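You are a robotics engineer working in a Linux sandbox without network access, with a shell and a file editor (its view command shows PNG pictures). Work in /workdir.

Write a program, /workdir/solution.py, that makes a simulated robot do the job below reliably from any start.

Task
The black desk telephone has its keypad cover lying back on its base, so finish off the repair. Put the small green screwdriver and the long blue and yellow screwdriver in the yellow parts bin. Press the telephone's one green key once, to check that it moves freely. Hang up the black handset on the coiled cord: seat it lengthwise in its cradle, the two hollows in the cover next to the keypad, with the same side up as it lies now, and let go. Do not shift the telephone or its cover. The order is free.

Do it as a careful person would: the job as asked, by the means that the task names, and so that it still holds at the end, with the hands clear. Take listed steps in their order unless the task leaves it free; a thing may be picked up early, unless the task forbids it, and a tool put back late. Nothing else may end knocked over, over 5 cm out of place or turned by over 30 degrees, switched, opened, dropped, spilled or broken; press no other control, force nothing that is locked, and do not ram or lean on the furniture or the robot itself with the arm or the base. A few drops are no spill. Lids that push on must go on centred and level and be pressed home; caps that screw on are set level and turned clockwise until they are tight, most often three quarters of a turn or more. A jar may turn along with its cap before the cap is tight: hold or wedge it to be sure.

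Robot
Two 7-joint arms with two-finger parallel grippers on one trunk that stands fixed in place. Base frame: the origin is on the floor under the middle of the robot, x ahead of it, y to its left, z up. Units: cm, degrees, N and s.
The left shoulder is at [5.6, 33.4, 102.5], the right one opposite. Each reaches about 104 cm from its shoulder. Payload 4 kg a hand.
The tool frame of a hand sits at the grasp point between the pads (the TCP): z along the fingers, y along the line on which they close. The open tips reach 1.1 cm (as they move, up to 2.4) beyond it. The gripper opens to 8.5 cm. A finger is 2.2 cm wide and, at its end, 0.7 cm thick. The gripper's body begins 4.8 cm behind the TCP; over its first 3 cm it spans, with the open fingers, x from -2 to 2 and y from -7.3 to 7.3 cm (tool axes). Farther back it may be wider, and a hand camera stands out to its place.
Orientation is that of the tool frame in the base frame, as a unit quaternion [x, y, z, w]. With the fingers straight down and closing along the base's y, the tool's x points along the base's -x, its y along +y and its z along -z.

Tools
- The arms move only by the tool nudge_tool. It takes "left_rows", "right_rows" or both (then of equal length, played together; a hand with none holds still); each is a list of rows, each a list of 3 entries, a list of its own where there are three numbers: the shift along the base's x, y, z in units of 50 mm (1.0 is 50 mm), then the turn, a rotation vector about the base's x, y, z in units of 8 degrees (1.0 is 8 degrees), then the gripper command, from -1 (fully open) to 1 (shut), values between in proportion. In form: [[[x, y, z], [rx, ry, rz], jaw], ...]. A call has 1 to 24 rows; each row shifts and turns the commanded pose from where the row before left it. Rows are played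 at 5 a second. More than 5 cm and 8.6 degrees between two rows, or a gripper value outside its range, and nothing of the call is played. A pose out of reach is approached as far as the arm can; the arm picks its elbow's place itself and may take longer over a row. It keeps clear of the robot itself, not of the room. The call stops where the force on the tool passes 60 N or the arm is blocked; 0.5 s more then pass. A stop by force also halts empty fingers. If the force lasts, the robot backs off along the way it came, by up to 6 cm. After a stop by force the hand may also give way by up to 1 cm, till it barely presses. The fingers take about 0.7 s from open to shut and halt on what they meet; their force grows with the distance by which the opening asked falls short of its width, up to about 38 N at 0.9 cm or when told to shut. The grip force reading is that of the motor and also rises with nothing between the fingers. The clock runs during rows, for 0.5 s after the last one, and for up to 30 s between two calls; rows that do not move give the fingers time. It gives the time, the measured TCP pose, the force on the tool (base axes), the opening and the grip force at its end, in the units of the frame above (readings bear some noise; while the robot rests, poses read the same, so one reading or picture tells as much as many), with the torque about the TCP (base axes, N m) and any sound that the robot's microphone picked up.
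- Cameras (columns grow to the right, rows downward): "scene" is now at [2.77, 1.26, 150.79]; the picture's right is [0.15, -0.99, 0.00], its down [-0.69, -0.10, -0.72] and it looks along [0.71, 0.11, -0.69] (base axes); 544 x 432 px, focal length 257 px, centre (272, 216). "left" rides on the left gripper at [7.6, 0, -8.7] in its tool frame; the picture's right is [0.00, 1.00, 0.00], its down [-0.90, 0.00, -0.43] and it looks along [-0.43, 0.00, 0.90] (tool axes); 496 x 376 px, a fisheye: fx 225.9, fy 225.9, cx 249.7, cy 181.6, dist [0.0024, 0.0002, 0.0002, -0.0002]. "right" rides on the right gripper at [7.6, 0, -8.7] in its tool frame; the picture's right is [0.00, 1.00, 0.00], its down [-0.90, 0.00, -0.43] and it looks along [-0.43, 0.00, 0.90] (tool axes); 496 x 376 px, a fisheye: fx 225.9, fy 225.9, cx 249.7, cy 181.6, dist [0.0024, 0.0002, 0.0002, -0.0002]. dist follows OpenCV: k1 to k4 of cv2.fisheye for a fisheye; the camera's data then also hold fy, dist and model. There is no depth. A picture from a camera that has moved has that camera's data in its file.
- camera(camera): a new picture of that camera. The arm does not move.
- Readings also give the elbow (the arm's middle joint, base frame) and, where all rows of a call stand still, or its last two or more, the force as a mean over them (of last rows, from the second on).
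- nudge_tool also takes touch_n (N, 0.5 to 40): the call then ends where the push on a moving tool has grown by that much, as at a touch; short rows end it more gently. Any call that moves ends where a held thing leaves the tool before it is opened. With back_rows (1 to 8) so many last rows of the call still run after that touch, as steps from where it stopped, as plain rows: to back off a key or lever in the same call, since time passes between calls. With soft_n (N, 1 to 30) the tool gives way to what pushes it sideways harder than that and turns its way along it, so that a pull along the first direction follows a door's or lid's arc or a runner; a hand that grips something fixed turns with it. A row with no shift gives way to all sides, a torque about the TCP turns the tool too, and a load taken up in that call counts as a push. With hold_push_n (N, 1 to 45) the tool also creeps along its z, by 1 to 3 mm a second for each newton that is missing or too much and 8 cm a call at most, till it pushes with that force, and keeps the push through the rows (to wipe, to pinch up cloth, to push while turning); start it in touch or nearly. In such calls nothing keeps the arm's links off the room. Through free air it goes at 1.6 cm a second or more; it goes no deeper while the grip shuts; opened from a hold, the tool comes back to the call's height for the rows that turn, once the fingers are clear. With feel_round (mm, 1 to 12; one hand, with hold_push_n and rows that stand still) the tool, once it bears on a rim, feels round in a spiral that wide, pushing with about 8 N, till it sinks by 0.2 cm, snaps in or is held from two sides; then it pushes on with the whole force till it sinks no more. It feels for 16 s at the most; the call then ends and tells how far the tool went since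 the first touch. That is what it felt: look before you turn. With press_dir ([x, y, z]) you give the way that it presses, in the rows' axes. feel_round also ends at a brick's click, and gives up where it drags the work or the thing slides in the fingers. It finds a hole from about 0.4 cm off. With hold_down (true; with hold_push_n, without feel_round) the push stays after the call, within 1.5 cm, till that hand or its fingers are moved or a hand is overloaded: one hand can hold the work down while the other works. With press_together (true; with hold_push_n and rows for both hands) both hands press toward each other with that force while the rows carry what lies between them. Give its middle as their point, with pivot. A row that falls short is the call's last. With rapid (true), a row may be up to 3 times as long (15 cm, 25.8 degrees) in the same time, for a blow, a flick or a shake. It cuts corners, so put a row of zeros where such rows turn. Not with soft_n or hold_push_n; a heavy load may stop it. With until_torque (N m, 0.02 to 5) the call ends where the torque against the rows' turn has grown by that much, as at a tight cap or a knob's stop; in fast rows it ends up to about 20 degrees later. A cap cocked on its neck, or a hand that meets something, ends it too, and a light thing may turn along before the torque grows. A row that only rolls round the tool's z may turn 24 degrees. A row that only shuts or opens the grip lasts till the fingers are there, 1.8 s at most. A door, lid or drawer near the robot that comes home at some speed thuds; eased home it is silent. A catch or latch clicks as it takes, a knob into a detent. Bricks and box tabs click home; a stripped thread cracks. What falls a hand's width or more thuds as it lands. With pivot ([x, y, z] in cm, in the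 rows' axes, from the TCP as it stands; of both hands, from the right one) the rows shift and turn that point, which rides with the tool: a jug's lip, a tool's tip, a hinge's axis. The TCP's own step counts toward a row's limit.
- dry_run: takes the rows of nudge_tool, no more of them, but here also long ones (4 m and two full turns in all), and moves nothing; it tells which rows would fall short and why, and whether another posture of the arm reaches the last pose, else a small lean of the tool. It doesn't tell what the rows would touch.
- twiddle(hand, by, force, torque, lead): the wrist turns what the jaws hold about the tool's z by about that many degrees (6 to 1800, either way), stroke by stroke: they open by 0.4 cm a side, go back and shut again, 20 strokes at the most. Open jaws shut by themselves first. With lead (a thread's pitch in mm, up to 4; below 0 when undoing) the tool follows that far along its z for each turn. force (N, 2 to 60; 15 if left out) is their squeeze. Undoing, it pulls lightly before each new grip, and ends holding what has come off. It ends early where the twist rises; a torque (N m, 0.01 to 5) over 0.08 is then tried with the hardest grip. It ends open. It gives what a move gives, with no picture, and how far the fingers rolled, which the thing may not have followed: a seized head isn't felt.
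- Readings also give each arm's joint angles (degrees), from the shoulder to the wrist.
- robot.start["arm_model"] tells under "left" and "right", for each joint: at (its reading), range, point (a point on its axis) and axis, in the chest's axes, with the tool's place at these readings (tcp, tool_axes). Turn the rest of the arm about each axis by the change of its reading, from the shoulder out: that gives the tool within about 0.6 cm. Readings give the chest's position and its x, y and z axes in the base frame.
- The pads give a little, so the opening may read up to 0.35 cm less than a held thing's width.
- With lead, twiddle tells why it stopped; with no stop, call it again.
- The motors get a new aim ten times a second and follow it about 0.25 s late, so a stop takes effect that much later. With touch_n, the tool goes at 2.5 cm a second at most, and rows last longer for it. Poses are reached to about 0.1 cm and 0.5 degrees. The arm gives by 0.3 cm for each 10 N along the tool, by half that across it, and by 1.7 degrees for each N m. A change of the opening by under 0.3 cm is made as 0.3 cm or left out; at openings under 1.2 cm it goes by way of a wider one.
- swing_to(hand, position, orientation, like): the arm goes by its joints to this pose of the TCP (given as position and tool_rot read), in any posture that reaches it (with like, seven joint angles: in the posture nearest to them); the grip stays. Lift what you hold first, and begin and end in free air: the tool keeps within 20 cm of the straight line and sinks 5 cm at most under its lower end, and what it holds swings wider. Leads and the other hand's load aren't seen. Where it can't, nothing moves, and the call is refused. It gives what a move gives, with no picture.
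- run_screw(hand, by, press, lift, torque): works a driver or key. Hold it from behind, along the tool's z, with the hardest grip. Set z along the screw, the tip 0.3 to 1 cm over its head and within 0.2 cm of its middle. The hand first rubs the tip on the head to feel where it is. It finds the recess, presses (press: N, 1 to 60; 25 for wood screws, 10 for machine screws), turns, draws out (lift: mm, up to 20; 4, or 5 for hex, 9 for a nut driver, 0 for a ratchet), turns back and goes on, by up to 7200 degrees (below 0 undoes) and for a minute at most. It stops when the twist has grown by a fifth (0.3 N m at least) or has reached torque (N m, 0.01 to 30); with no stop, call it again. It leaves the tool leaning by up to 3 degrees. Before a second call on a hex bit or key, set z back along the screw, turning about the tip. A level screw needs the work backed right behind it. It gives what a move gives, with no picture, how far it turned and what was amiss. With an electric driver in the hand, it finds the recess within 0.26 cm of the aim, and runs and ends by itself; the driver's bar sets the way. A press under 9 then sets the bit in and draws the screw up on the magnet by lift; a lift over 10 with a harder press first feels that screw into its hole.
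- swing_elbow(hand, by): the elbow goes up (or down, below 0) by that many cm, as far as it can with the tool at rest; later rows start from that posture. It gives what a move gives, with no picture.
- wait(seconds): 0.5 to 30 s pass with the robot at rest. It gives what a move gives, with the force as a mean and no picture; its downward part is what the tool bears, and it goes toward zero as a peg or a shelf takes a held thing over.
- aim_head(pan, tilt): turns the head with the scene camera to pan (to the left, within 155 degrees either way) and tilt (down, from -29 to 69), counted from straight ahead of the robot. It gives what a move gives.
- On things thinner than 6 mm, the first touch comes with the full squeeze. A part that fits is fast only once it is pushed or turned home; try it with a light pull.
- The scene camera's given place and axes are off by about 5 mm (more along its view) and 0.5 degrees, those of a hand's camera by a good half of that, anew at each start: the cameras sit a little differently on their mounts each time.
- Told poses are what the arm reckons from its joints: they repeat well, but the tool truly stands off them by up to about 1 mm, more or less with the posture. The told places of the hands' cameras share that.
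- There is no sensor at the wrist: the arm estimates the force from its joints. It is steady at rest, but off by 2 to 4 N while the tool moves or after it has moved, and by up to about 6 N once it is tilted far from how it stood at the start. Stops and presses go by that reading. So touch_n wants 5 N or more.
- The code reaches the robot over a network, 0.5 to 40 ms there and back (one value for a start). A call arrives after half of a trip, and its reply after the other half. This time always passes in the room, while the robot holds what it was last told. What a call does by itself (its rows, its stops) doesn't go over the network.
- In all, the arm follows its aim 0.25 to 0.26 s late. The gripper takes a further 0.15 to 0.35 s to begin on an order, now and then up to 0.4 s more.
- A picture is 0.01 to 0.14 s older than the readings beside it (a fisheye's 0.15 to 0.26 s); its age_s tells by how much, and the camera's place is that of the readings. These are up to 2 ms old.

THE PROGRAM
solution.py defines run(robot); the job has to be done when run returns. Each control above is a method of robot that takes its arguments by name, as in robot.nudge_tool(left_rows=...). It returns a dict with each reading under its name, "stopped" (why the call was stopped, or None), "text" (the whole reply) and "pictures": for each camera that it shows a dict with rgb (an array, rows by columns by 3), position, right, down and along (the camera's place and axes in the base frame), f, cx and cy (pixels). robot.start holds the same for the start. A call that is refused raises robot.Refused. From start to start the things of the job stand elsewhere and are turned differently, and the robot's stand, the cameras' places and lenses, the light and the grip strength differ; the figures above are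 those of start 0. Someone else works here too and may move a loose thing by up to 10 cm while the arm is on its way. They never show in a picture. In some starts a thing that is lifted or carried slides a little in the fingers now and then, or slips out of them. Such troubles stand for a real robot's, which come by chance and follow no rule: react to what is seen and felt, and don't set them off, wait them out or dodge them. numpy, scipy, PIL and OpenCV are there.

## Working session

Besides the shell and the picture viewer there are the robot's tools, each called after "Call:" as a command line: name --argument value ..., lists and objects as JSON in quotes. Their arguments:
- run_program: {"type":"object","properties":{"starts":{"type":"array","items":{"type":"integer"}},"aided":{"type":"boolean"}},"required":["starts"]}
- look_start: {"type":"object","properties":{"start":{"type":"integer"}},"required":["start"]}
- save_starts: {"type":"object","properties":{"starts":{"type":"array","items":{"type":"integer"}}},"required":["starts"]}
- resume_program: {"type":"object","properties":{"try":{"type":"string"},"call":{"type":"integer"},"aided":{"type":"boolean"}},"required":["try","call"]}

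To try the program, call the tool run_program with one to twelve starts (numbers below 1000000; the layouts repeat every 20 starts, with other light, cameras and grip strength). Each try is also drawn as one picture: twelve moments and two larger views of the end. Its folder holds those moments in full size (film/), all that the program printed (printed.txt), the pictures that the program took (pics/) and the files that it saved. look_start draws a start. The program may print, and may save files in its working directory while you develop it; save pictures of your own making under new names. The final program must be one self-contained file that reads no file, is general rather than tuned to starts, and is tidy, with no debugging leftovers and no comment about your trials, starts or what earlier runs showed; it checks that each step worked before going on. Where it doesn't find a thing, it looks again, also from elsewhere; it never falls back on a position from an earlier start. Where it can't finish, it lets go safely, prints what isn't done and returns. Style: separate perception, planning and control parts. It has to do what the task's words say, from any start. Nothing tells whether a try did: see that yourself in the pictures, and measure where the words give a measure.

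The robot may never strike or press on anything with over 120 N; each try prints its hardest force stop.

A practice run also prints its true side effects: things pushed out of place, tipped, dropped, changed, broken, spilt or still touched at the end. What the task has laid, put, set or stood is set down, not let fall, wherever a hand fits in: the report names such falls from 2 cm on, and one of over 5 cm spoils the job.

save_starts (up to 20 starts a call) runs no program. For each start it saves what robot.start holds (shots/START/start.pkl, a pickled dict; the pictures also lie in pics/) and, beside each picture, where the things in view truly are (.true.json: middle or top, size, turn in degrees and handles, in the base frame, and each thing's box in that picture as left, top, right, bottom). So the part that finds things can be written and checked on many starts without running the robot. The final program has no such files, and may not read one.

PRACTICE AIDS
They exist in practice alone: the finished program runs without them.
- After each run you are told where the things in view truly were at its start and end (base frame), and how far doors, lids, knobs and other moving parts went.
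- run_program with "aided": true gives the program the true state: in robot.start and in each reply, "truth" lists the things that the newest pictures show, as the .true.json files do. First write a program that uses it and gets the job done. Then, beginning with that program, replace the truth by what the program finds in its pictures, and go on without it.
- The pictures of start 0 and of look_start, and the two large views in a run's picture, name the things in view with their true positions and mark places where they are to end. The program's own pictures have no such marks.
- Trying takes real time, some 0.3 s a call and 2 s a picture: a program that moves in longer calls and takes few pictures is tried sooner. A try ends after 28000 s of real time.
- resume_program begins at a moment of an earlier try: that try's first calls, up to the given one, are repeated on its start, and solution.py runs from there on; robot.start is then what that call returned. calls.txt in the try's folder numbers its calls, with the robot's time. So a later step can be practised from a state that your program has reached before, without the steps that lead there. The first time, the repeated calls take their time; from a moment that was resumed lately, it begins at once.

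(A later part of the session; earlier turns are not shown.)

```bash
cd /workdir && cat src/d_planning.py
```

```text
# ======================================================================================
# Planning: pure geometry, from the poses of things to poses of the hands
# ======================================================================================

APPROACH = 8.0  # from this height a hand goes straight down onto the table
OVER_RIM = BIN.HEIGHT + 1.3  # and from this one into the bin
SWING_LEVEL = TABLE + 19.0  # empty hands travel above this
RELEASE_GAP = 1.6
DEEPEST_BITE = 1.5


def penalty(margin, wanted, least=0.0):
    """0 for an ample margin, rising to 1 at the least one and infinite below that."""
    return np.where(margin < least, np.inf, np.clip((wanted - margin) / (wanted - least), 0, None) ** 2)


def lowest(poses, points):
    return (poses[..., 2, :3] @ points.T).min(-1) + poses[..., 2, 3]


class Reach:
    """An arm's postures with the elbow at its highest."""
    UPPER_ARM, FOREARM, HAND, LONGEST = 42.08, 31.43, 30.95, 72.8

    def __init__(self, side, shoulder):
        self.side, self.shoulder = side, np.asarray(shoulder, float)

    def solve(self, tool):
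        """The joint angles as for a right arm, and the distance from shoulder to wrist."""
        wrist = origin(tool) - self.HAND * tool[..., :3, 2] - self.shoulder
        distance = norm(wrist, axis=-1)
        azimuth = np.degrees(np.arctan2(wrist[..., 1], wrist[..., 0]))
        bend = np.arccos(np.clip((distance ** 2 - self.UPPER_ARM ** 2 - self.FOREARM ** 2)
                                 / (2 * self.UPPER_ARM * self.FOREARM), -1, 1))
        lift = np.arccos(wrist[..., 2] / distance) - np.arctan2(
            self.FOREARM * np.sin(bend), self.UPPER_ARM + self.FOREARM * np.cos(bend))
        rest = turn("y", -np.degrees(lift + bend)) @ turn("z", -azimuth) @ tool @ turn("z", 180.0)
        wrist_angles = (-np.arctan2(rest[..., 1, 2], rest[..., 0, 2]), np.arccos(np.clip(rest[..., 2, 2], -1, 1)),
                        -np.arctan2(rest[..., 2, 1], -rest[..., 2, 0]))
        return np.degrees(np.stack([np.radians(azimuth), lift, 0 * lift, bend, *wrist_angles], -1)), distance

    def joints(self, tool):
        sign = 1 if self.side == "right" else -1
        return self.solve(tool)[0] * (sign, 1, sign, 1, sign, 1, sign)

    def strain(self, tool):
        """How near the poses are to the arm's limits; infinite beyond them."""
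        joints, distance = self.solve(tool)
        inward = joints[..., 0] * (1 if self.side == "right" else -1)
        return (penalty(self.LONGEST - distance, 2.0) + penalty(distance - 35.0, 5.0) + penalty(58.0 - inward, 8.0)
                + penalty(113.0 - joints[..., 5], 6.0) + penalty(joints[..., 5] - 20.0, 15.0)
                + penalty(100.0 - np.abs(joints[..., 4]), 20.0) + penalty(166.0 - np.abs(joints[..., 6]), 15.0))

    def strain_from_above(self, tool, height=APPROACH):
        return np.maximum(self.strain(tool), self.strain(shift(z=height) @ tool))

    def outward(self, point):
        return np.degrees(np.arctan2(point[1] - self.shoulder[1], point[0] - self.shoulder[0]))

    def raised(self, tool, level=SWING_LEVEL, points=hand_points(WIDE_OPEN)):
        """The pose above a tool pose at which the points clear a level, leaning as the reach calls for."""
        leans = np.arange(-20.0, 41.0, 2.0)
        frame = shift(*origin(tool)) @ turn("z", self.outward(origin(tool)))
        options = frame @ turn("y", -leans) @ inv(frame) @ tool
        options = shift(z=np.maximum(level - lowest(options, points), 0)) @ options
        excess = np.maximum(self.solve(options)[1] - self.LONGEST, 0)
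        return options[np.argmin(np.minimum(self.strain(options), 8.0) + excess + np.abs(leans) / 20)]

    def tilt_and_spin(self, tool):
        """An orientation as a tilt from the vertical and a spin that counts the wrist's winding."""
        across = np.cross((0, 0, -1), tool[:3, 2])
        tilt = across / max(norm(across), 1e-9) * np.arccos(np.clip(-tool[2, 2], -1, 1))
        spin = heading(Rotation.from_rotvec(-tilt).as_matrix() @ tool[:3, :3])
        wound = self.solve(tool)[0][[0, 4, 6]].sum()
        return np.r_[np.degrees(tilt), wound + wrapped(spin - wound)]

    def path(self, start, goal, step):
        """Poses on a straight line, eased at both ends and turning the way the wrist can go."""
        a, b = (np.r_[origin(pose), self.tilt_and_spin(pose)] for pose in (start, goal))
        if apart(start, goal)[1] < 20:
            b[6] = a[6] + wrapped(b[6] - a[6])
        strides = max(norm(b[:3] - a[:3]) / step, (norm(b[3:6] - a[3:6]) + abs(b[6] - a[6])) / 7.0)
        shares = np.linspace(0, 1, int(1.3 * strides) + 2)
        shares -= 0.3 * np.sin(2 * np.pi * shares) / (2 * np.pi)
        return np.array([twist(v[:6]) @ tool_pose((0, 0, 0), v[6]) for v in a + np.outer(shares, b - a)])


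class Obstacles:
    """What stands on the table: the known things as boxes, and the clutter; of the bin, it may be the inside."""

    def __init__(self, scene, *left_out, inside_bin=False):
        self.firm, self.light = [], []
        for solid, pose in scene.poses.items():
            for low, high in () if solid in left_out else BIN.walls if solid is BIN and inside_bin else solid.boxes:
                box = (inv(pose @ shift(*np.add(low, high) / 2)), np.subtract(high, low) / 2)
                (self.light if isinstance(solid, Screwdriver) else self.firm).append(box)
        self.clutter = Clutter() if inside_bin else scene.clutter

    def gap(self, points, boxes=None):
        """The least distance to the boxes, for each set of points."""
        least = np.full(points.shape[:-2], np.inf)
        for frame, size in self.firm + self.light if boxes is None else boxes:
            beyond = np.abs(mapped(frame, points)) - size
            distance = norm(np.maximum(beyond, 0), axis=-1) + np.minimum(beyond.max(-1), 0)
            least = np.minimum(least, distance.min(-1))
        return least

    def cost(self, points, wanted=1.0):
        """Infinite where the points touch a firm thing; a screwdriver or the clutter may be brushed at a price."""
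        overlap = (self.clutter.top(points) - points[..., 2]).max(-1)
        return (2 * penalty(self.gap(points, self.firm), wanted, 0.1)
                + 4 * penalty(self.gap(points, self.light), wanted, -1.5) + 0.4 * np.clip(overlap, 0, 3))


# ---- looking and pressing ----


def plan_view(reaches, parked, target, obstacles, distance=30.0, swivel=0.0):
    """A hand and a pose, above the swing level, from which its camera looks steeply down at a point."""
    best = (np.inf, None, None)
    around, lean, roll = combinations(np.arange(-90, 91, 15), np.arange(10, 71, 5), np.arange(-30, 31, 10))
    for reach in reaches:
        cameras = tool_pose(target, reach.outward(target) + around, lean, roll) @ CAMERA_MOUNT
        cameras[:, :3, 3] = target - distance * cameras[:, :3, 2]
        tools = cameras @ inv(CAMERA_MOUNT)
        tools[:, 2, 3] += np.maximum(SWING_LEVEL - lowest(tools, hand_points(WIDE_OPEN)), 0)
        sight_lines = np.linspace(target + (0, 0, 1), origin(tools @ CAMERA_MOUNT), 12, axis=1)
        slant = np.degrees(np.arccos(np.clip(-cameras[:, 2, 2], -1, 1)))
        cost = (reach.strain(tools) + (slant / 25) ** 2 + np.abs(around - swivel) / 45 + np.abs(roll) / 100
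                + np.clip(3.0 - obstacles.gap(sight_lines), 0, 6) + 0.6 * (reach.side in parked))
        if cost.min() < best[0]:
            best = (cost.min(), reach.side, tools[np.argmin(cost)])
    return best[1:]


def plan_search(scene, solid):
    """Spots to look at for a thing: where it was last seen, then from there outward over the bench."""
    fixed = [origin(scene.poses[thing])[:2] for thing in (PHONE, BIN) if thing in scene.poses]
    middle = np.mean(fixed, 0) if fixed else np.array(WORK_AREA[:2])
    spots = [middle + offset for offset in itertools.product((0, 17, -17), repeat=2)]
    if solid in scene.poses:
        last = middle_of(solid, scene.poses[solid])[:2]
        spots = [last] + sorted(spots, key=lambda spot: norm(spot - last))
    return [np.r_[spot, TABLE] for spot in spots]


def plan_press(phone, reaches, obstacles):
    """A hand and its pose, in the green key's frame, with one corner of the shut fingertips on that key."""
    yaw, lean, roll = combinations(np.arange(0, 360, 15), (20, -20), (20, -20))
    tools = tool_pose((0, 0, 0), yaw, lean, roll)
    tips = np.stack(combinations(np.linspace(-1.1, 1.1, 15), np.linspace(-0.75, 0.75, 11), finger_reach(0)), -1)
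    tips = mapped(tools, tips)
    corner = tips[np.arange(len(tools)), tips[..., 2].argmin(1)]
    tools, tips = shift(*-corner.T) @ tools, tips - corner[:, None]

    # The rest of the fingertips must stay above the cover and well above the other keys.
    keys = PHONE.KEYS - (*PHONE.KEYS[0, :2], 0, 0)
    beyond = (np.abs(tips[..., None, :2] - keys[:, :2]) - keys[:, 2:] / 2).max(-1)
    over_cover = np.where(beyond[..., 0] > 0, tips[..., 2], np.inf).min(1)
    over_keys = np.where(beyond[..., 1:].min(-1) < 0.3, tips[..., 2], np.inf).min(1)
    cost = penalty(over_cover, 0.35, 0.1) + 2 * penalty(over_keys, 2.5 * PHONE.KEY_TRAVEL, PHONE.KEY_TRAVEL)

    placed = phone @ PHONE.GREEN_KEY @ tools
    cost += obstacles.cost(mapped(placed, hand_points(0.0)))
    costs = np.array([cost + reach.strain_from_above(placed) + reach.solve(placed)[1] / 100 for reach in reaches])
    hand, best = np.unravel_index(np.argmin(costs), costs.shape)
    return (reaches[hand].side, tools[best]) if np.isfinite(costs.min()) else (None, None)


# ---- taking ----


def lowered(tools, opening, floor, most):
    """The poses moved along the fingers till the hand meets the floor at this opening, but no further than most."""
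    room = (lowest(tools, hand_points(opening)) - floor) / -tools[..., 2, 2]
    return tools @ shift(z=np.minimum(room, most))


def entering(tools, width, opening, floor):
    """The poses at which fingers at this opening come as far down as they can of what they will when shut."""
    return lowered(tools, opening, floor, finger_reach(width) - finger_reach(opening))


def higher_pad(tools, opening):
    """How far down the higher of the two pads comes."""
    corners = mapped(tools, mirrored(finger_outline(opening)[:1]))[..., 2]
    return np.maximum(corners[..., :2].min(-1), corners[..., 2:].min(-1))


@dataclass
class Grasp:
    """A way to take a thing; hold is the thing's pose in the tool's frame once the fingers are shut on width."""
    side: str
    tool: np.ndarray
    opening: float
    width: float
    floor: float
    hold: np.ndarray
    style: tuple
    cost: float

    def entering(self, opening):
        return entering(self.tool, self.width, opening, self.floor)


# Pairs of how far the hand stands off the thing's middle, and the gap at the nearer pad.
PLAIN_FIT = [(0.0, 0.7)]
WIDE_FITS = [(0.0, 1.3), (0.0, 0.8)]
TIGHT_FITS = PLAIN_FIT + [(0.0, 0.4)] + [(off * sign, 0.45) for off in (0.6, 1.2, 1.8, 2.4, 3.0) for sign in (1, -1)]


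def plan_grasps(shape, pose, reaches, obstacles, fits, rolls=(0, 4, -4, 8, -8, 14, -14), rise=APPROACH):
    """The best grasp of each style (hand, place on the thing, camera's side, lean)."""
    best, floor = {}, origin(pose)[2] - shape.rest_height
    flip, lean, roll = combinations((0, 180), np.arange(-42, 43, 6), rolls)
    along = turn("z", heading(pose))
    tilted = along @ turn("x", roll) @ turn("z", flip) @ tool_pose((0, 0, 0), 0, lean)
    for (grip, width), (off, slack) in itertools.product(shape.grips.items(), fits):
        opening = width + 2 * (abs(off) + slack)
        if opening > WIDE_OPEN:
            continue
        pushed = shift(*(off * along[:3, 1])) @ pose
        spot = origin(pushed @ shift(grip))
        tips_on_spot = shift(*spot) @ tilted @ shift(z=-finger_reach(width))
        tools = lowered(tips_on_spot, width + 0.6, floor, DEEPEST_BITE)
        entries = entering(tools, width, opening, floor)
        bite = (inv(tips_on_spot) @ tools)[:, 2, 3] + 0.6 * np.abs(np.tan(np.radians(lean)))
        cost = (3 * penalty(bite, 1.2, 0.1) + penalty(spot[2] - higher_pad(entries, opening), 0.2, -0.4)
                + 0.1 * abs(grip - next(iter(shape.grips))) + 0.4 * (lean / 30) ** 2 + 0.1 * (roll / 10) ** 2
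                + 5 * penalty(width, 1.5) + 0.4 * abs(off) + (fits[0][1] - slack))
        strains = [reach.strain_from_above(tools, rise) for reach in reaches]
        usable = np.isfinite(cost + np.min(strains, 0))
        cost[usable] += obstacles.cost(mapped(entries[usable], hand_points(opening)))
        for reach, strain in zip(reaches, strains):
            for k in np.flatnonzero(np.isfinite(cost + strain)):
                style = (reach.side, grip, int(flip[k]), int(lean[k]))
                if style not in best or cost[k] + strain[k] < best[style].cost:
                    best[style] = Grasp(reach.side, tools[k], opening, width, floor, inv(tools[k]) @ pushed,
                                        style, cost[k] + strain[k])
    return list(best.values())


def plan_taking(scene, shape, reaches):
    """The grasps for a thing where it lies now."""
    pose = scene.poses[shape]
    if scene.in_bin(shape):
        walls = Obstacles(scene, shape, inside_bin=True)
        return plan_grasps(shape, pose, reaches, walls, TIGHT_FITS[:6], np.arange(-24, 25, 2), OVER_RIM)
    return plan_grasps(shape, pose, reaches, Obstacles(scene, shape), WIDE_FITS if shape is HANDSET else TIGHT_FITS)


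def choose_grasp(grasps, onward_cost):
    """The grasp that is cheapest together with what follows it, and that total."""
    best, least = None, np.inf
    for grasp in sorted(grasps, key=lambda grasp: grasp.cost):
        if grasp.cost < least and (total := grasp.cost + onward_cost(grasp)) < least:
            best, least = grasp, total
    return best, least


# ---- carrying and laying down ----


def plan_carry(reach, start, goal, points, obstacles):
    """The lowest way from start to goal on which the points of hand and load pass over everything."""
    for level in TABLE + np.arange(Clutter.HEIGHT + 1.0, OVER_RIM + 3.0, 0.5):
        ends = [pose if lowest(pose, points) > level else reach.raised(pose, level, points) for pose in (start, goal)]
        poses = reach.path(*ends, 2.5)
        poses[:, 2, 3] += np.maximum(level - lowest(poses, points), 0)
        if obstacles.gap(mapped(poses, points)).min() > 1.0:
            break
    return poses


def laid_down(shape, grasp, yaw, roll, floor):
    """Poses of a held screwdriver and of the tool, as low over a floor as the opening hand allows, and costs."""
    upright = grasp.hold @ turn("x", np.degrees(np.arctan2(grasp.hold[2, 1], -grasp.hold[2, 2])))
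    things = shape.lying(0, 0, yaw, floor) @ turn("x", roll)
    tools = things @ inv(upright)
    hand = np.vstack([hand_points(grasp.width), hand_points(grasp.width + RELEASE_GAP)])
    drop = np.maximum(floor + 0.15 - lowest(tools, hand), 0.1)
    return shift(z=drop) @ things, shift(z=drop) @ tools, penalty(1.3 - drop, 1.1) + 0.2 * (roll / 20) ** 2


@dataclass
class Placement:
    """Where the tool lets go of a thing, where that then lies, and from where the tool comes down."""
    cost: float = np.inf
    tool: np.ndarray = None
    thing: np.ndarray = None
    above: np.ndarray = None


def plan_into_bin(scene, shape, grasp, reach, near=None):
    """The best placement in the bin, clear of its walls and, as far as may be, of the other screwdriver."""
    bin_pose, other = scene.poses[BIN], GREEN if shape is BLUE else BLUE
    yaw, roll = combinations(np.arange(0, 360, 4), np.arange(-30, 31, 5))
    things, tools, cost = laid_down(shape, grasp, yaw, roll, BIN.FLOOR)
    rod, hand = shape.rod, hand_points(grasp.width + RELEASE_GAP)
    radius = np.r_[rod[:, 3], np.zeros(len(hand))]
    x, y, z = np.moveaxis(np.concatenate([mapped(things, rod[:, :3]), mapped(tools, hand)], 1), -1, 0)

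    # The range of shifts in the bin's frame that keep the screwdriver and the hand off the walls.
    inside, wall = z < OVER_RIM, BIN.INNER_X + 0.02 * z - radius
    left, right = np.where(inside, -wall - x, -np.inf).max(1), np.where(inside, wall - x, np.inf).min(1)
    behind_front = inside & ((z < BIN.FRONT_HEIGHT + 1.0) | (np.abs(x + (left + right)[:, None] / 2) > 4.0))
    front = np.where(behind_front, radius - BIN.INNER_Y - y, -np.inf).max(1)
    back = np.where(inside, np.where(radius > 0, BIN.INNER_Y - radius, BIN.LEDGE_Y) - y, np.inf).min(1)
    spare_x, spare_y = np.minimum((right - left) / 2, 1.2), np.minimum((back - front) / 2, 1.2)
    cost = cost + 3 * penalty(spare_x, 1.0, 0.2) + 3 * penalty(spare_y, 0.9, 0.2)

    k, share_x, share_y = combinations(np.flatnonzero(np.isfinite(cost)), (0, 0.5, 1), (0, 0.5, 1))
    if not len(k):
        return Placement()
    spots = shift((left + spare_x)[k] + share_x * (right - left - 2 * spare_x)[k],
                  (front + spare_y)[k] + share_y * (back - front - 2 * spare_y)[k])
    things, tools = bin_pose @ spots @ things[k], bin_pose @ spots @ tools[k]
    cost = cost[k] + reach.strain_from_above(tools, OVER_RIM)
    if scene.in_bin(other):
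        fingertips = mirrored(finger_outline(grasp.width + RELEASE_GAP)[1:2])
        low = np.concatenate([mapped(things, rod[:, :3]), mapped(tools, fingertips)], 1)
        centres, radii = mapped(scene.poses[other], other.rod[:, :3]), other.rod[:, 3]
        gaps = norm(low[:, :, None, :2] - centres[:, :2], axis=-1).min(1) - radii
        cost += (3 * (0.3 + radii) * penalty(gaps, 1.8, -1.5)).max(1)
    if near is not None:
        cost += 0.03 * norm(origin(tools) - origin(near), axis=1) + 0.6 * rotation_of(inv(near) @ tools).magnitude()
    best = np.argmin(cost)

    # On its way in, the screwdriver has to pass the ledge of the back wall.
    overhang = (mapped(inv(bin_pose) @ things[best], rod[:, :3])[:, 1] + rod[:, 3]).max() - BIN.LEDGE_Y
    sidestep = shift(*(-max(overhang + 0.7, 0.0) * bin_pose[:3, 1]))
    return Placement(cost[best], tools[best], things[best], sidestep @ shift(z=OVER_RIM) @ tools[best])


def plan_onto_table(scene, shape, grasp, reach, onward_cost):
    """The best placement on the bare table near the bin, counting what it costs to go on from there."""
    obstacles, anchor = Obstacles(scene), origin(scene.poses[BIN]) * (1, 1, 0)
    yaw, roll = combinations(np.arange(0, 360, 15), (0, 10, -10, 20, -20))
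    things, tools, cost = laid_down(shape, grasp, yaw, roll, TABLE)
    spots = plane_grid(shift(*anchor[:2]), 36.0, 2.0).reshape(-1, 3)
    spots = spots[(scene.clutter.room(spots) > 1.0) & scene.over_table(spots)]
    spot, k = combinations(np.arange(len(spots)), np.flatnonzero(np.isfinite(cost)))
    things, tools = shift(*spots[spot].T) @ things[k], shift(*spots[spot].T) @ tools[k]
    handles, shafts = mapped(things, shape.body[::4, :3]), mapped(things, shape.shaft[::4, :3])
    cost = (cost[k] + reach.strain_from_above(tools) + 0.02 * norm(spots[spot] - anchor, axis=1)
            + penalty((scene.clutter.room(handles) * scene.over_table(handles)).min(1), 4.0, 2.0)
            + penalty(scene.clutter.room(shafts).min(1), 1.5, 0.2))
    best = Placement()
    for way in np.unique(yaw):
        options = np.flatnonzero((yaw[k] == way) & np.isfinite(cost))
        if not len(options):
            continue
        points = np.concatenate([mapped(things[options], shape.edges),
                                 mapped(tools[options], hand_points(grasp.width + RELEASE_GAP))], 1)
        totals = cost[options] + obstacles.cost(points, 3.0)
        option, total = options[np.argmin(totals)], totals.min()
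        lying = shape.lying(*origin(things[option])[:2], way)
        if total < best.cost and (total := total + onward_cost(lying)) < best.cost:
            best = Placement(total, tools[option], lying, shift(z=APPROACH) @ tools[option])
    return best


def plan_onto_cradle(grasp, reach, phone, obstacles):
    """The handset's placement; turning it the long way round would draw its cord over the keys."""
    thing = phone @ PHONE.CRADLE
    tool = thing @ inv(grasp.hold)
    spin = reach.tilt_and_spin(tool)[3] - reach.tilt_and_spin(grasp.tool)[3]
    hand = mapped(tool, hand_points(grasp.width + RELEASE_GAP))
    cost = reach.strain_from_above(tool) + obstacles.cost(hand) + 10.0 * (abs(spin) > 190.0)
    return Placement(cost, tool, thing, shift(z=APPROACH) @ tool)
```

```bash
cd /workdir && cat src/e_control.py
```

```text
# ======================================================================================
# Control: the moves of the arms
# ======================================================================================

TOUCH = 10.0


class Setback(Exception):
    """A step did not work out."""


class Arm:
    """One arm; aim is the pose that it was last told, from which its next rows count."""

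    def __init__(self, robot, side, readings):
        self.robot, self.side, self.readings = robot, side, readings
        joints = readings["arm_model"][side]["point"]
        shoulder = np.array([*joints[0][:2], joints[1][2]]) @ readings["chest axes"] + readings["chest position"]
        self.reach = Reach(side, shoulder)
        self.home = tool_pose(shoulder + (20.0, -7.0 * np.sign(shoulder[1]), 15.5), 0.0)
        self.aim, self.jaw = self.pose, -1.0
        self.mount_error, self.calibrated = np.eye(4), False
        self.clicks = 0

    def read(self, name):
        return np.array(self.readings[f"{self.side}_{name}"])

    @property
    def pose(self):
        return rigid(self.read("position"), Rotation.from_quat(self.read("tool_rot")))

    @property
    def width(self):
        return float(self.read("grip_width"))

    @property
    def parked(self):
        return within(self.pose, self.home, 2.0, 2.0)

    def call(self, control, **arguments):
        """Runs a control and keeps its readings; returns why it was stopped, if it was."""
        try:
            self.readings.update(getattr(self.robot, control)(**arguments))
        except self.robot.Refused as refusal:
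            raise Setback(f"the {self.side} arm refused a move: {refusal}") from refusal
        self.clicks += self.readings["text"].count("click")
        return self.readings["stopped"]

    def look(self):
        self.call("wait", seconds=0.5)
        view = View(self.robot.camera(camera=self.side)["pictures"][self.side], self.mount_error)
        return view.without([mapped(self.pose, piece) for piece in hand_pieces(self.width)])

    def play(self, rows, **options):
        return self.call("nudge_tool", **{f"{self.side}_rows": rows}, **options)

    def follow(self, poses, **options):
        """Plays the rows from the aim through these poses; returns whether they all ran."""
        rows = [[list((origin(b) - origin(a)) / 5.0), list(rotation_of(b @ inv(a)).as_rotvec(degrees=True) / 8.0),
                 self.jaw] for a, b in zip([self.aim, *poses], poses)]
        ran = not any(self.play(rows[first:first + 24], **options) for first in range(0, len(rows), 24))
        self.aim = poses[-1] if ran else self.pose
        if "left the tool" in (self.readings["stopped"] or ""):
            raise Setback("it slipped out of the fingers")
        return ran

    def reaches(self, poses, **options):
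        """Follows the poses; returns whether the tool arrived at the last."""
        if not self.follow(poses, **options):
            return False
        if not within(self.pose, self.aim, 0.5, 2.5):
            self.call("wait", seconds=1.0)
        arrived = within(self.pose, self.aim, 0.8, 3.0)
        if not arrived:
            self.aim = self.pose
        return arrived

    def travel(self, poses):
        """Follows the poses through free air, keeping the elbow up."""
        for first in range(0, len(poses), 18):
            if not self.reaches(poses[first:first + 18]):
                raise Setback(f"the {self.side} arm did not get through: {self.readings['stopped'] or 'out of reach'}")
            if len(poses) > 9 and abs(self.read("joint angles")[2]) > 20.0:
                self.call("swing_elbow", hand=self.side, by=15.0)

    def glide(self, goal, step=2.5):
        if not within(self.aim, goal, 0.02, 0.1):
            self.travel(self.reach.path(self.aim, goal, step)[1:])

    def head_for(self, goal, step, **options):
        """Goes straight toward a goal as far as it can; returns whether it arrived."""
        return within(self.aim, goal, 0.02, 0.1) or self.reaches(self.reach.path(self.aim, goal, step)[1:], **options)

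    def feel_toward(self, goal):
        """Moves slowly, ending at a touch; returns how far the goal is still off."""
        self.head_for(goal, 0.5, touch_n=TOUCH)
        return apart(self.pose, goal)[0]

    def press(self, pose, direction, depths, most):
        """Steps to depths along a direction, up to a push of most newtons or just past a click; returns the latter."""
        clicks, resting = self.clicks, self.read("wrist_force")
        for depth in depths:
            clicked = self.clicks > clicks
            ran = self.follow([shift(*(depth * direction)) @ pose] * 3)
            if clicked or not ran or (resting - self.read("wrist_force")) @ direction > most:
                break
        return self.clicks > clicks

    def swing(self, goal):
        """Takes the empty hand through free air to a pose, into the posture with the elbow high."""
        stopped = self.call("swing_to", hand=self.side, position=list(origin(goal)),
                            orientation=list(rotation_of(goal).as_quat()), like=list(self.reach.joints(goal)))
        self.aim = self.pose
        if stopped:
            raise Setback(f"the {self.side} arm was stopped: {stopped}")

    def set_opening(self, opening):
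        jaw = float(np.clip(1.0 - 2.0 * opening / WIDE_OPEN, -1.0, 1.0))
        if jaw != self.jaw:
            self.jaw = jaw
            self.play([[[0, 0, 0], [0, 0, 0], jaw]] * 3)

    def withdraw(self):
        """Takes the empty hand straight up as far as it reaches, on to the swing level, and opens it there."""
        rises = np.arange(SWING_LEVEL - lowest(self.aim, hand_points(WIDE_OPEN)), 0.5, -1.0)
        if len(rises):
            possible = np.isfinite(self.reach.strain(shift(z=rises) @ self.aim)) | (rises < APPROACH)
            self.head_for(shift(z=rises[possible][0]) @ self.aim, 1.5)
            if not self.head_for(self.reach.raised(self.aim), 3.5):
                self.draw_in()
        self.set_opening(WIDE_OPEN)

    def draw_in(self):
        """Takes the hand straight back to its place by the shoulder, without turning it."""
        self.head_for(rigid(origin(self.home), rotation_of(self.aim)), 3.5)

    def park(self):
        if not self.parked:
            self.withdraw()
            self.swing(self.home)


@dataclass
class Load:
    """A thing in a hand."""
    arm: Arm
    shape: Shape
    grasp: Grasp

    @property
    def pose(self):
        return self.arm.pose @ self.grasp.hold

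    @property
    def points(self):
        return np.vstack([hand_points(self.grasp.width), mapped(self.grasp.hold, self.shape.edges)])

    @property
    def gripped(self):
        return self.arm.width > 0.4 * self.grasp.width
```

```bash
cd /workdir && cat src/f_job.py
```

```text
# ======================================================================================
# The job
# ======================================================================================

ROUNDS = 3
TRIES = 4
HANDOVER_COST = 3.0  # of laying a screwdriver down on its way to the bin and taking it anew


class Job:
    def __init__(self, robot):
        self.robot, readings = robot, dict(robot.start)
        self.arms = {side: Arm(robot, side, readings) for side in ("left", "right")}
        self.reaches = [arm.reach for arm in self.arms.values()]
        self.scene = Scene()
        self.load = None
        self.failed_grasps = []
        self.laid_in_bin, self.seen_in_bin = set(), set()
        self.key_pressed = self.hung_up = False

    # ---- looking ----

    def bring(self, side, pose):
        """Swings one hand to a pose above the bench, with the other one parked."""
        for arm in self.arms.values():
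            if arm.side != side:
                arm.park()
        arm = self.arms[side]
        arm.withdraw()
        if not within(arm.pose, pose, 1.0, 1.0):
            arm.swing(pose)
        return arm

    def look_at(self, target, solid, reaches=None, **wishes):
        """Points a hand's camera at a spot, past all but the thing looked for; returns the arm and its picture."""
        parked = [arm.side for arm in self.arms.values() if arm.parked]
        obstacles = Obstacles(self.scene, solid, inside_bin=self.scene.over_bin(target))
        side, pose = plan_view(reaches or self.reaches, parked, target, obstacles, **wishes)
        if side is None:
            raise Setback("no hand can look there")
        arm = self.bring(side, pose)
        return arm, arm.look()

    def survey(self):
        """Gets the arms out of the head camera's way, finds the large things with it and readies the hands' cameras."""
        for arm in self.arms.values():
            arm.draw_in()
            arm.park()
        pan, tilt = self.robot.start["head pan, tilt"]
        for aside in (0, 20, -20):
            if aside:
                self.arms["left"].call("aim_head", pan=pan + aside, tilt=tilt)
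            view = View(self.robot.camera(camera="scene")["pictures"]["scene"])
            if all([solid in self.scene.poses or self.scene.locate(view, solid) for solid in (PHONE, BIN, HANDSET)]):
                break
        self.require(PHONE)
        for arm in self.arms.values():
            self.calibrate(arm)

    def find(self, solid):
        """Has a hand's camera look at a thing from close by, searching the bench if need be."""
        for spot in plan_search(self.scene, solid):
            for _ in range(2):
                try:
                    _, view = self.look_at(spot, solid)
                except Setback:
                    break
                shows = self.scene.locate(view, solid)
                self.scene.take_in(view, solid)
                if not shows:
                    break
                looked_at, spot = spot, plan_search(self.scene, solid)[0]
                if norm(spot - looked_at) < 8.0:
                    return
        raise Setback(f"the {solid.name} is not to be seen")

    def require(self, *solids):
        for solid in solids:
            if solid not in self.scene.poses:
                self.find(solid)

    def measure_keypad(self, arm, view):
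        mount_errors = self.scene.measure_keypad(arm.side, view)
        for side, mount_error in (mount_errors or {}).items():
            self.arms[side].mount_error = mount_error
        return mount_errors is not None

    def calibrate(self, arm):
        """Looks at the keypad from several sides, which tells how the hand's camera sits on its mount."""
        if not arm.calibrated:
            for swivel, distance in ((-60.0, 25.0), (60.0, 25.0), (0.0, 36.0)):
                keypad = origin(self.scene.poses[PHONE] @ PHONE.KEYPAD)
                _, view = self.look_at(keypad, PHONE, [arm.reach], distance=distance, swivel=swivel)
                arm.calibrated |= self.measure_keypad(arm, view)

    # ---- taking and carrying ----

    def grasps(self, shape):
        grasps = plan_taking(self.scene, shape, self.reaches)
        for grasp in grasps:
            grasp.cost += sum(within(grasp.tool, failed, 0.7, 10.0) for failed in self.failed_grasps)
        return grasps

    def refine(self, arm, shape, grasp):
        """The same style of grasp by a new picture, or None if the thing is no longer there."""
        before, view = self.scene.poses[shape], arm.look()
        if not self.scene.locate(view, shape) or not within(self.scene.poses[shape], before, 2.5, 15.0):
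            return None
        self.scene.locate(view, BIN)
        return min((new for new in self.grasps(shape) if new.style[:3] == grasp.style[:3]),
                   key=lambda new: new.cost + abs(new.style[3] - grasp.style[3]), default=None)

    def hover_over(self, shape, onward_cost):
        """Brings a hand straight above a thing; returns the grasp, or None if it has to be planned anew."""
        self.find(shape)
        grasp, _ = choose_grasp(self.grasps(shape), onward_cost)
        if grasp is None:
            raise Setback(f"no hand can take the {shape.name} where it lies")
        arm = self.arms[grasp.side]
        self.calibrate(arm)
        self.bring(arm.side, arm.reach.raised(grasp.tool))
        for _ in range(2):
            if (grasp := self.refine(arm, shape, grasp)) is None:
                return None
            arm.set_opening(grasp.opening)
            arm.glide(shift(z=OVER_RIM if self.scene.in_bin(shape) else APPROACH) @ grasp.tool)
        return grasp

    def close_on(self, shape, grasp):
        """Goes down around a thing and shuts the fingers; returns whether they hold it."""
        arm, expected = self.arms[grasp.side], self.scene.poses[shape]
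        if arm.feel_toward(grasp.entering(grasp.opening)) > 0.45:
            self.failed_grasps.append(grasp.tool)
            return False
        seen, fit = refit_lying(arm.look(), shape, expected)
        if fit < 0.45 or apart(seen, expected)[0] > 1.3:
            self.failed_grasps.append(grasp.tool)
            return False
        for opening in np.arange(grasp.opening - 1.2, grasp.width + 1.4, -1.2):
            arm.glide(min(arm.aim, grasp.entering(opening), key=lambda pose: -origin(pose)[2]))
            arm.set_opening(opening)
            arm.glide(grasp.entering(opening))
        arm.glide(grasp.tool)
        arm.set_opening(0.0)
        if abs(arm.width - grasp.width) < min(0.5, 0.6 * grasp.width):
            return True
        self.failed_grasps.append(grasp.tool)
        arm.set_opening(grasp.opening)
        return False

    def pick_up(self, shape, onward_cost):
        for _ in range(TRIES):
            grasp = self.hover_over(shape, onward_cost)
            if grasp is not None and self.close_on(shape, grasp):
                break
        else:
            raise Setback(f"the fingers did not get hold of the {shape.name}")
        arm, lift = self.arms[grasp.side], 3.0 if self.scene.in_bin(shape) else APPROACH
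        self.load = Load(arm, shape, grasp)
        del self.scene.poses[shape]
        arm.glide(shift(z=lift) @ grasp.tool, 1.5)
        self.look_at_load()

    def look_at_load(self):
        """Sees how the thing now sits in the fingers; returns the picture without it."""
        load = self.load
        view = load.arm.look()
        behind = self.scene.pieces(PHONE) if load.shape is HANDSET else []
        pose, fit = fit_held(view.without(behind), load.shape, load.pose, load.grasp.style[1])
        if not load.gripped or fit < 0.25:
            raise Setback(f"the {load.shape.name} is not in the fingers as it was taken")
        if fit > 0.55:
            load.grasp.hold = inv(load.arm.pose) @ pose
        return view.without(pieces_of(load.shape, load.pose))

    def carry(self, goal):
        arm = self.load.arm
        poses = plan_carry(arm.reach, arm.aim, goal, self.load.points, Obstacles(self.scene))
        arm.glide(poses[0], 2.0)
        arm.travel(poses[1:])
        arm.glide(goal, 2.0)

    def let_go(self):
        load, self.load = self.load, None
        self.scene.lay(load.shape, load.pose)
        load.arm.set_opening(load.grasp.width + RELEASE_GAP)
        load.arm.withdraw()

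    def lay_on_table(self, tool):
        self.carry(shift(z=APPROACH) @ tool)
        self.load.arm.feel_toward(tool)
        self.let_go()

    def recover(self):
        """After a setback: a thing still in the hand goes back to where it was taken, and the hands go up."""
        if (load := self.load) is not None:
            load.arm.call("wait", seconds=1.0)
            with contextlib.suppress(Setback):
                if load.gripped:
                    self.lay_on_table(load.grasp.tool)
            with contextlib.suppress(Setback):
                if self.load is not None and load.gripped:
                    load.arm.feel_toward(shift(z=TABLE - lowest(load.arm.aim, load.points)) @ load.arm.aim)
            if self.load is not None:
                self.let_go()
        for arm in self.arms.values():
            arm.withdraw()

    # ---- the key ----

    def press_key(self):
        self.require(PHONE)
        side, on_key = plan_press(self.scene.poses[PHONE], self.reaches, Obstacles(self.scene, PHONE))
        if side is None:
            raise Setback("the green key is out of reach")
        arm = self.arms[side]
        self.calibrate(arm)

        def over_key(height):
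            return self.scene.poses[PHONE] @ PHONE.GREEN_KEY @ shift(z=height) @ on_key

        self.bring(side, arm.reach.raised(over_key(0.0)))
        arm.glide(over_key(5.0))
        if not (arm.calibrated and self.measure_keypad(arm, arm.look())):
            raise Setback("the keypad does not show from close by")
        arm.set_opening(0.0)
        arm.glide(over_key(0.6), 1.5)
        inward = origin(over_key(-1.0)) - origin(over_key(0.0))
        self.key_pressed = arm.press(over_key(0.0), inward, np.arange(-0.15, 1.0, 0.15), 8.0)
        arm.withdraw()
        if not self.key_pressed:
            raise Setback("the green key did not click")

    # ---- the screwdrivers ----

    def into_bin(self, shape, grasp, near=None):
        return plan_into_bin(self.scene, shape, grasp, self.arms[grasp.side].reach, near)

    def lower_into_bin(self, dearest):
        """Returns whether the screwdriver was laid in the bin; if not, it is still in the hand."""
        load, arm = self.load, self.load.arm
        plan = self.into_bin(load.shape, load.grasp)
        if plan.cost > dearest:
            return False
        self.carry(plan.above)
        for attempt in range(TRIES):
            if not self.scene.locate(self.look_at_load(), BIN):
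                return False
            before, plan = plan, self.into_bin(load.shape, load.grasp, plan.tool)
            if plan.cost > dearest + 1.5:
                return False
            self.carry(plan.above)
            if not within(plan.tool, before.tool, 3.0, 15.0):
                continue
            past_ledge = shift(z=APPROACH - OVER_RIM) @ plan.above
            if (all(arm.feel_toward(pose) < 0.5 for pose in (past_ledge, shift(z=APPROACH) @ plan.tool))
                    and arm.feel_toward(plan.tool) < 1.4 + 0.5 * attempt):
                self.let_go()
                return True
            arm.glide(shift(z=max(origin(past_ledge)[2] - origin(arm.aim)[2], 0.0)) @ arm.aim, 1.0)
            arm.glide(past_ledge, 1.0)
            arm.glide(plan.above, 1.0)
        return False

    def hand_over(self):
        """Lays the screwdriver on the table in such a way that a new grasp gets it into the bin."""
        load, obstacles, costs = self.load, Obstacles(self.scene), {}

        def to_bin(grasp):
            if grasp.style not in costs:
                costs[grasp.style] = self.into_bin(load.shape, grasp).cost
            return costs[grasp.style]

        def onward_cost(lying):
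            return choose_grasp(plan_grasps(load.shape, lying, self.reaches, obstacles, PLAIN_FIT), to_bin)[1]

        plan = plan_onto_table(self.scene, load.shape, load.grasp, load.arm.reach, onward_cost)
        if plan.tool is None:
            raise Setback(f"there is no room to lay the {load.shape.name} down")
        self.lay_on_table(plan.tool)

    def lay_anew(self, shape):
        """Takes up a screwdriver that has dropped into the bin and lays it down properly."""
        self.pick_up(shape, lambda grasp: 0.0)
        self.load.arm.feel_toward(self.load.grasp.tool)
        self.let_go()

    def check_bin(self):
        for _ in range(2):
            _, view = self.look_at(origin(self.scene.poses[BIN]), BIN, distance=36.0)
            if self.scene.locate(view, BIN):
                self.scene.take_in(view, BIN)
                self.seen_in_bin = self.scene.look_into_bin(view)
                self.laid_in_bin &= self.seen_in_bin
                return
            self.find(BIN)
        raise Setback("the inside of the bin is not to be seen")

    def stowed(self, shape):
        return shape in self.laid_in_bin & self.seen_in_bin

    def stow(self, shape):
        self.require(PHONE, BIN)
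        for dearest in HANDOVER_COST + np.arange(TRIES + 1):
            self.check_bin()
            if self.stowed(shape):
                return
            if shape in self.seen_in_bin:
                self.lay_anew(shape)
            else:
                self.pick_up(shape, lambda grasp, most=dearest: min(self.into_bin(shape, grasp).cost, most))
                if not self.lower_into_bin(dearest + 0.5):
                    self.hand_over()
                    continue
            self.laid_in_bin.add(shape)
        raise Setback(f"the {shape.name} does not go into the bin")

    # ---- the handset ----

    def onto_cradle(self, grasp):
        reach = self.arms[grasp.side].reach
        return plan_onto_cradle(grasp, reach, self.scene.poses[PHONE], Obstacles(self.scene, HANDSET))

    def seat_handset(self, tool):
        """Sets the handset down and loosens the grip; if the hook is not down then, it is gripped again."""
        arm, clicks = self.load.arm, self.load.arm.clicks
        if arm.feel_toward(shift(z=2.0) @ tool) > 0.3:
            return False
        arm.press(tool, np.array((0.0, 0.0, -1.0)), np.arange(-1.6, 1.3, 0.2), 6.0)
        if arm.clicks == clicks and origin(arm.pose)[2] > origin(tool)[2] + 1.2:
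            return False
        arm.set_opening(self.load.grasp.width + RELEASE_GAP)
        hook_down = (arm.clicks - clicks) % 2 == 1
        if not hook_down:
            arm.set_opening(0.0)
        return hook_down

    def hang_up(self):
        self.require(PHONE)
        self.pick_up(HANDSET, lambda grasp: self.onto_cradle(grasp).cost)
        load, arm = self.load, self.load.arm
        for _ in range(TRIES):
            # Beside the telephone the handset stands out against the table, and the keypad shows.
            beside = shift(*(-11.0 * self.scene.poses[PHONE][:3, 0]))
            self.carry(beside @ self.onto_cradle(load.grasp).above)
            self.measure_keypad(arm, self.look_at_load())
            plan = self.onto_cradle(load.grasp)
            self.carry(plan.above)
            if self.seat_handset(plan.tool):
                self.let_go()
                self.scene.poses[HANDSET] = plan.thing
                return self.check_cradle()
            arm.glide(plan.above, 1.5)
        raise Setback("the handset did not settle on the hook")

    def check_cradle(self):
        for swivel in (0.0, 45.0, -45.0):
            keypad = origin(self.scene.poses[PHONE] @ PHONE.KEYPAD)
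            _, view = self.look_at(keypad, PHONE, distance=28.0, swivel=swivel)
            if shows_hung_up(view, self.scene.poses[PHONE]):
                self.hung_up = True
                return
        raise Setback("the handset does not show in the cradle")

    # ---- all of it ----

    def open_steps(self):
        steps = (("press the green key", self.key_pressed, self.press_key),
                 ("put the blue screwdriver in the bin", self.stowed(BLUE), lambda: self.stow(BLUE)),
                 ("put the green screwdriver in the bin", self.stowed(GREEN), lambda: self.stow(GREEN)),
                 ("hang up the handset", self.hung_up, self.hang_up))
        return {name: step for name, done, step in steps if not done}

    def attempt(self, name, step):
        """Returns whether a step ran through; after a setback the hands are empty and clear again."""
        try:
            step()
            return True
        except Setback as setback:
            print(f"Could not {name}: {setback}")
            with contextlib.suppress(Setback):
                self.recover()
            return False

    def work(self):
        self.attempt("survey the bench", self.survey)
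        for _ in range(ROUNDS):
            for name, step in self.open_steps().items():
                any(self.attempt(name, step) for _ in range(3))
        for arm in self.arms.values():
            self.attempt("park an arm", arm.park)
        print("Not done: " + "; ".join(self.open_steps()) if self.open_steps() else "Done.")


def run(robot):
    Job(robot).work()
```

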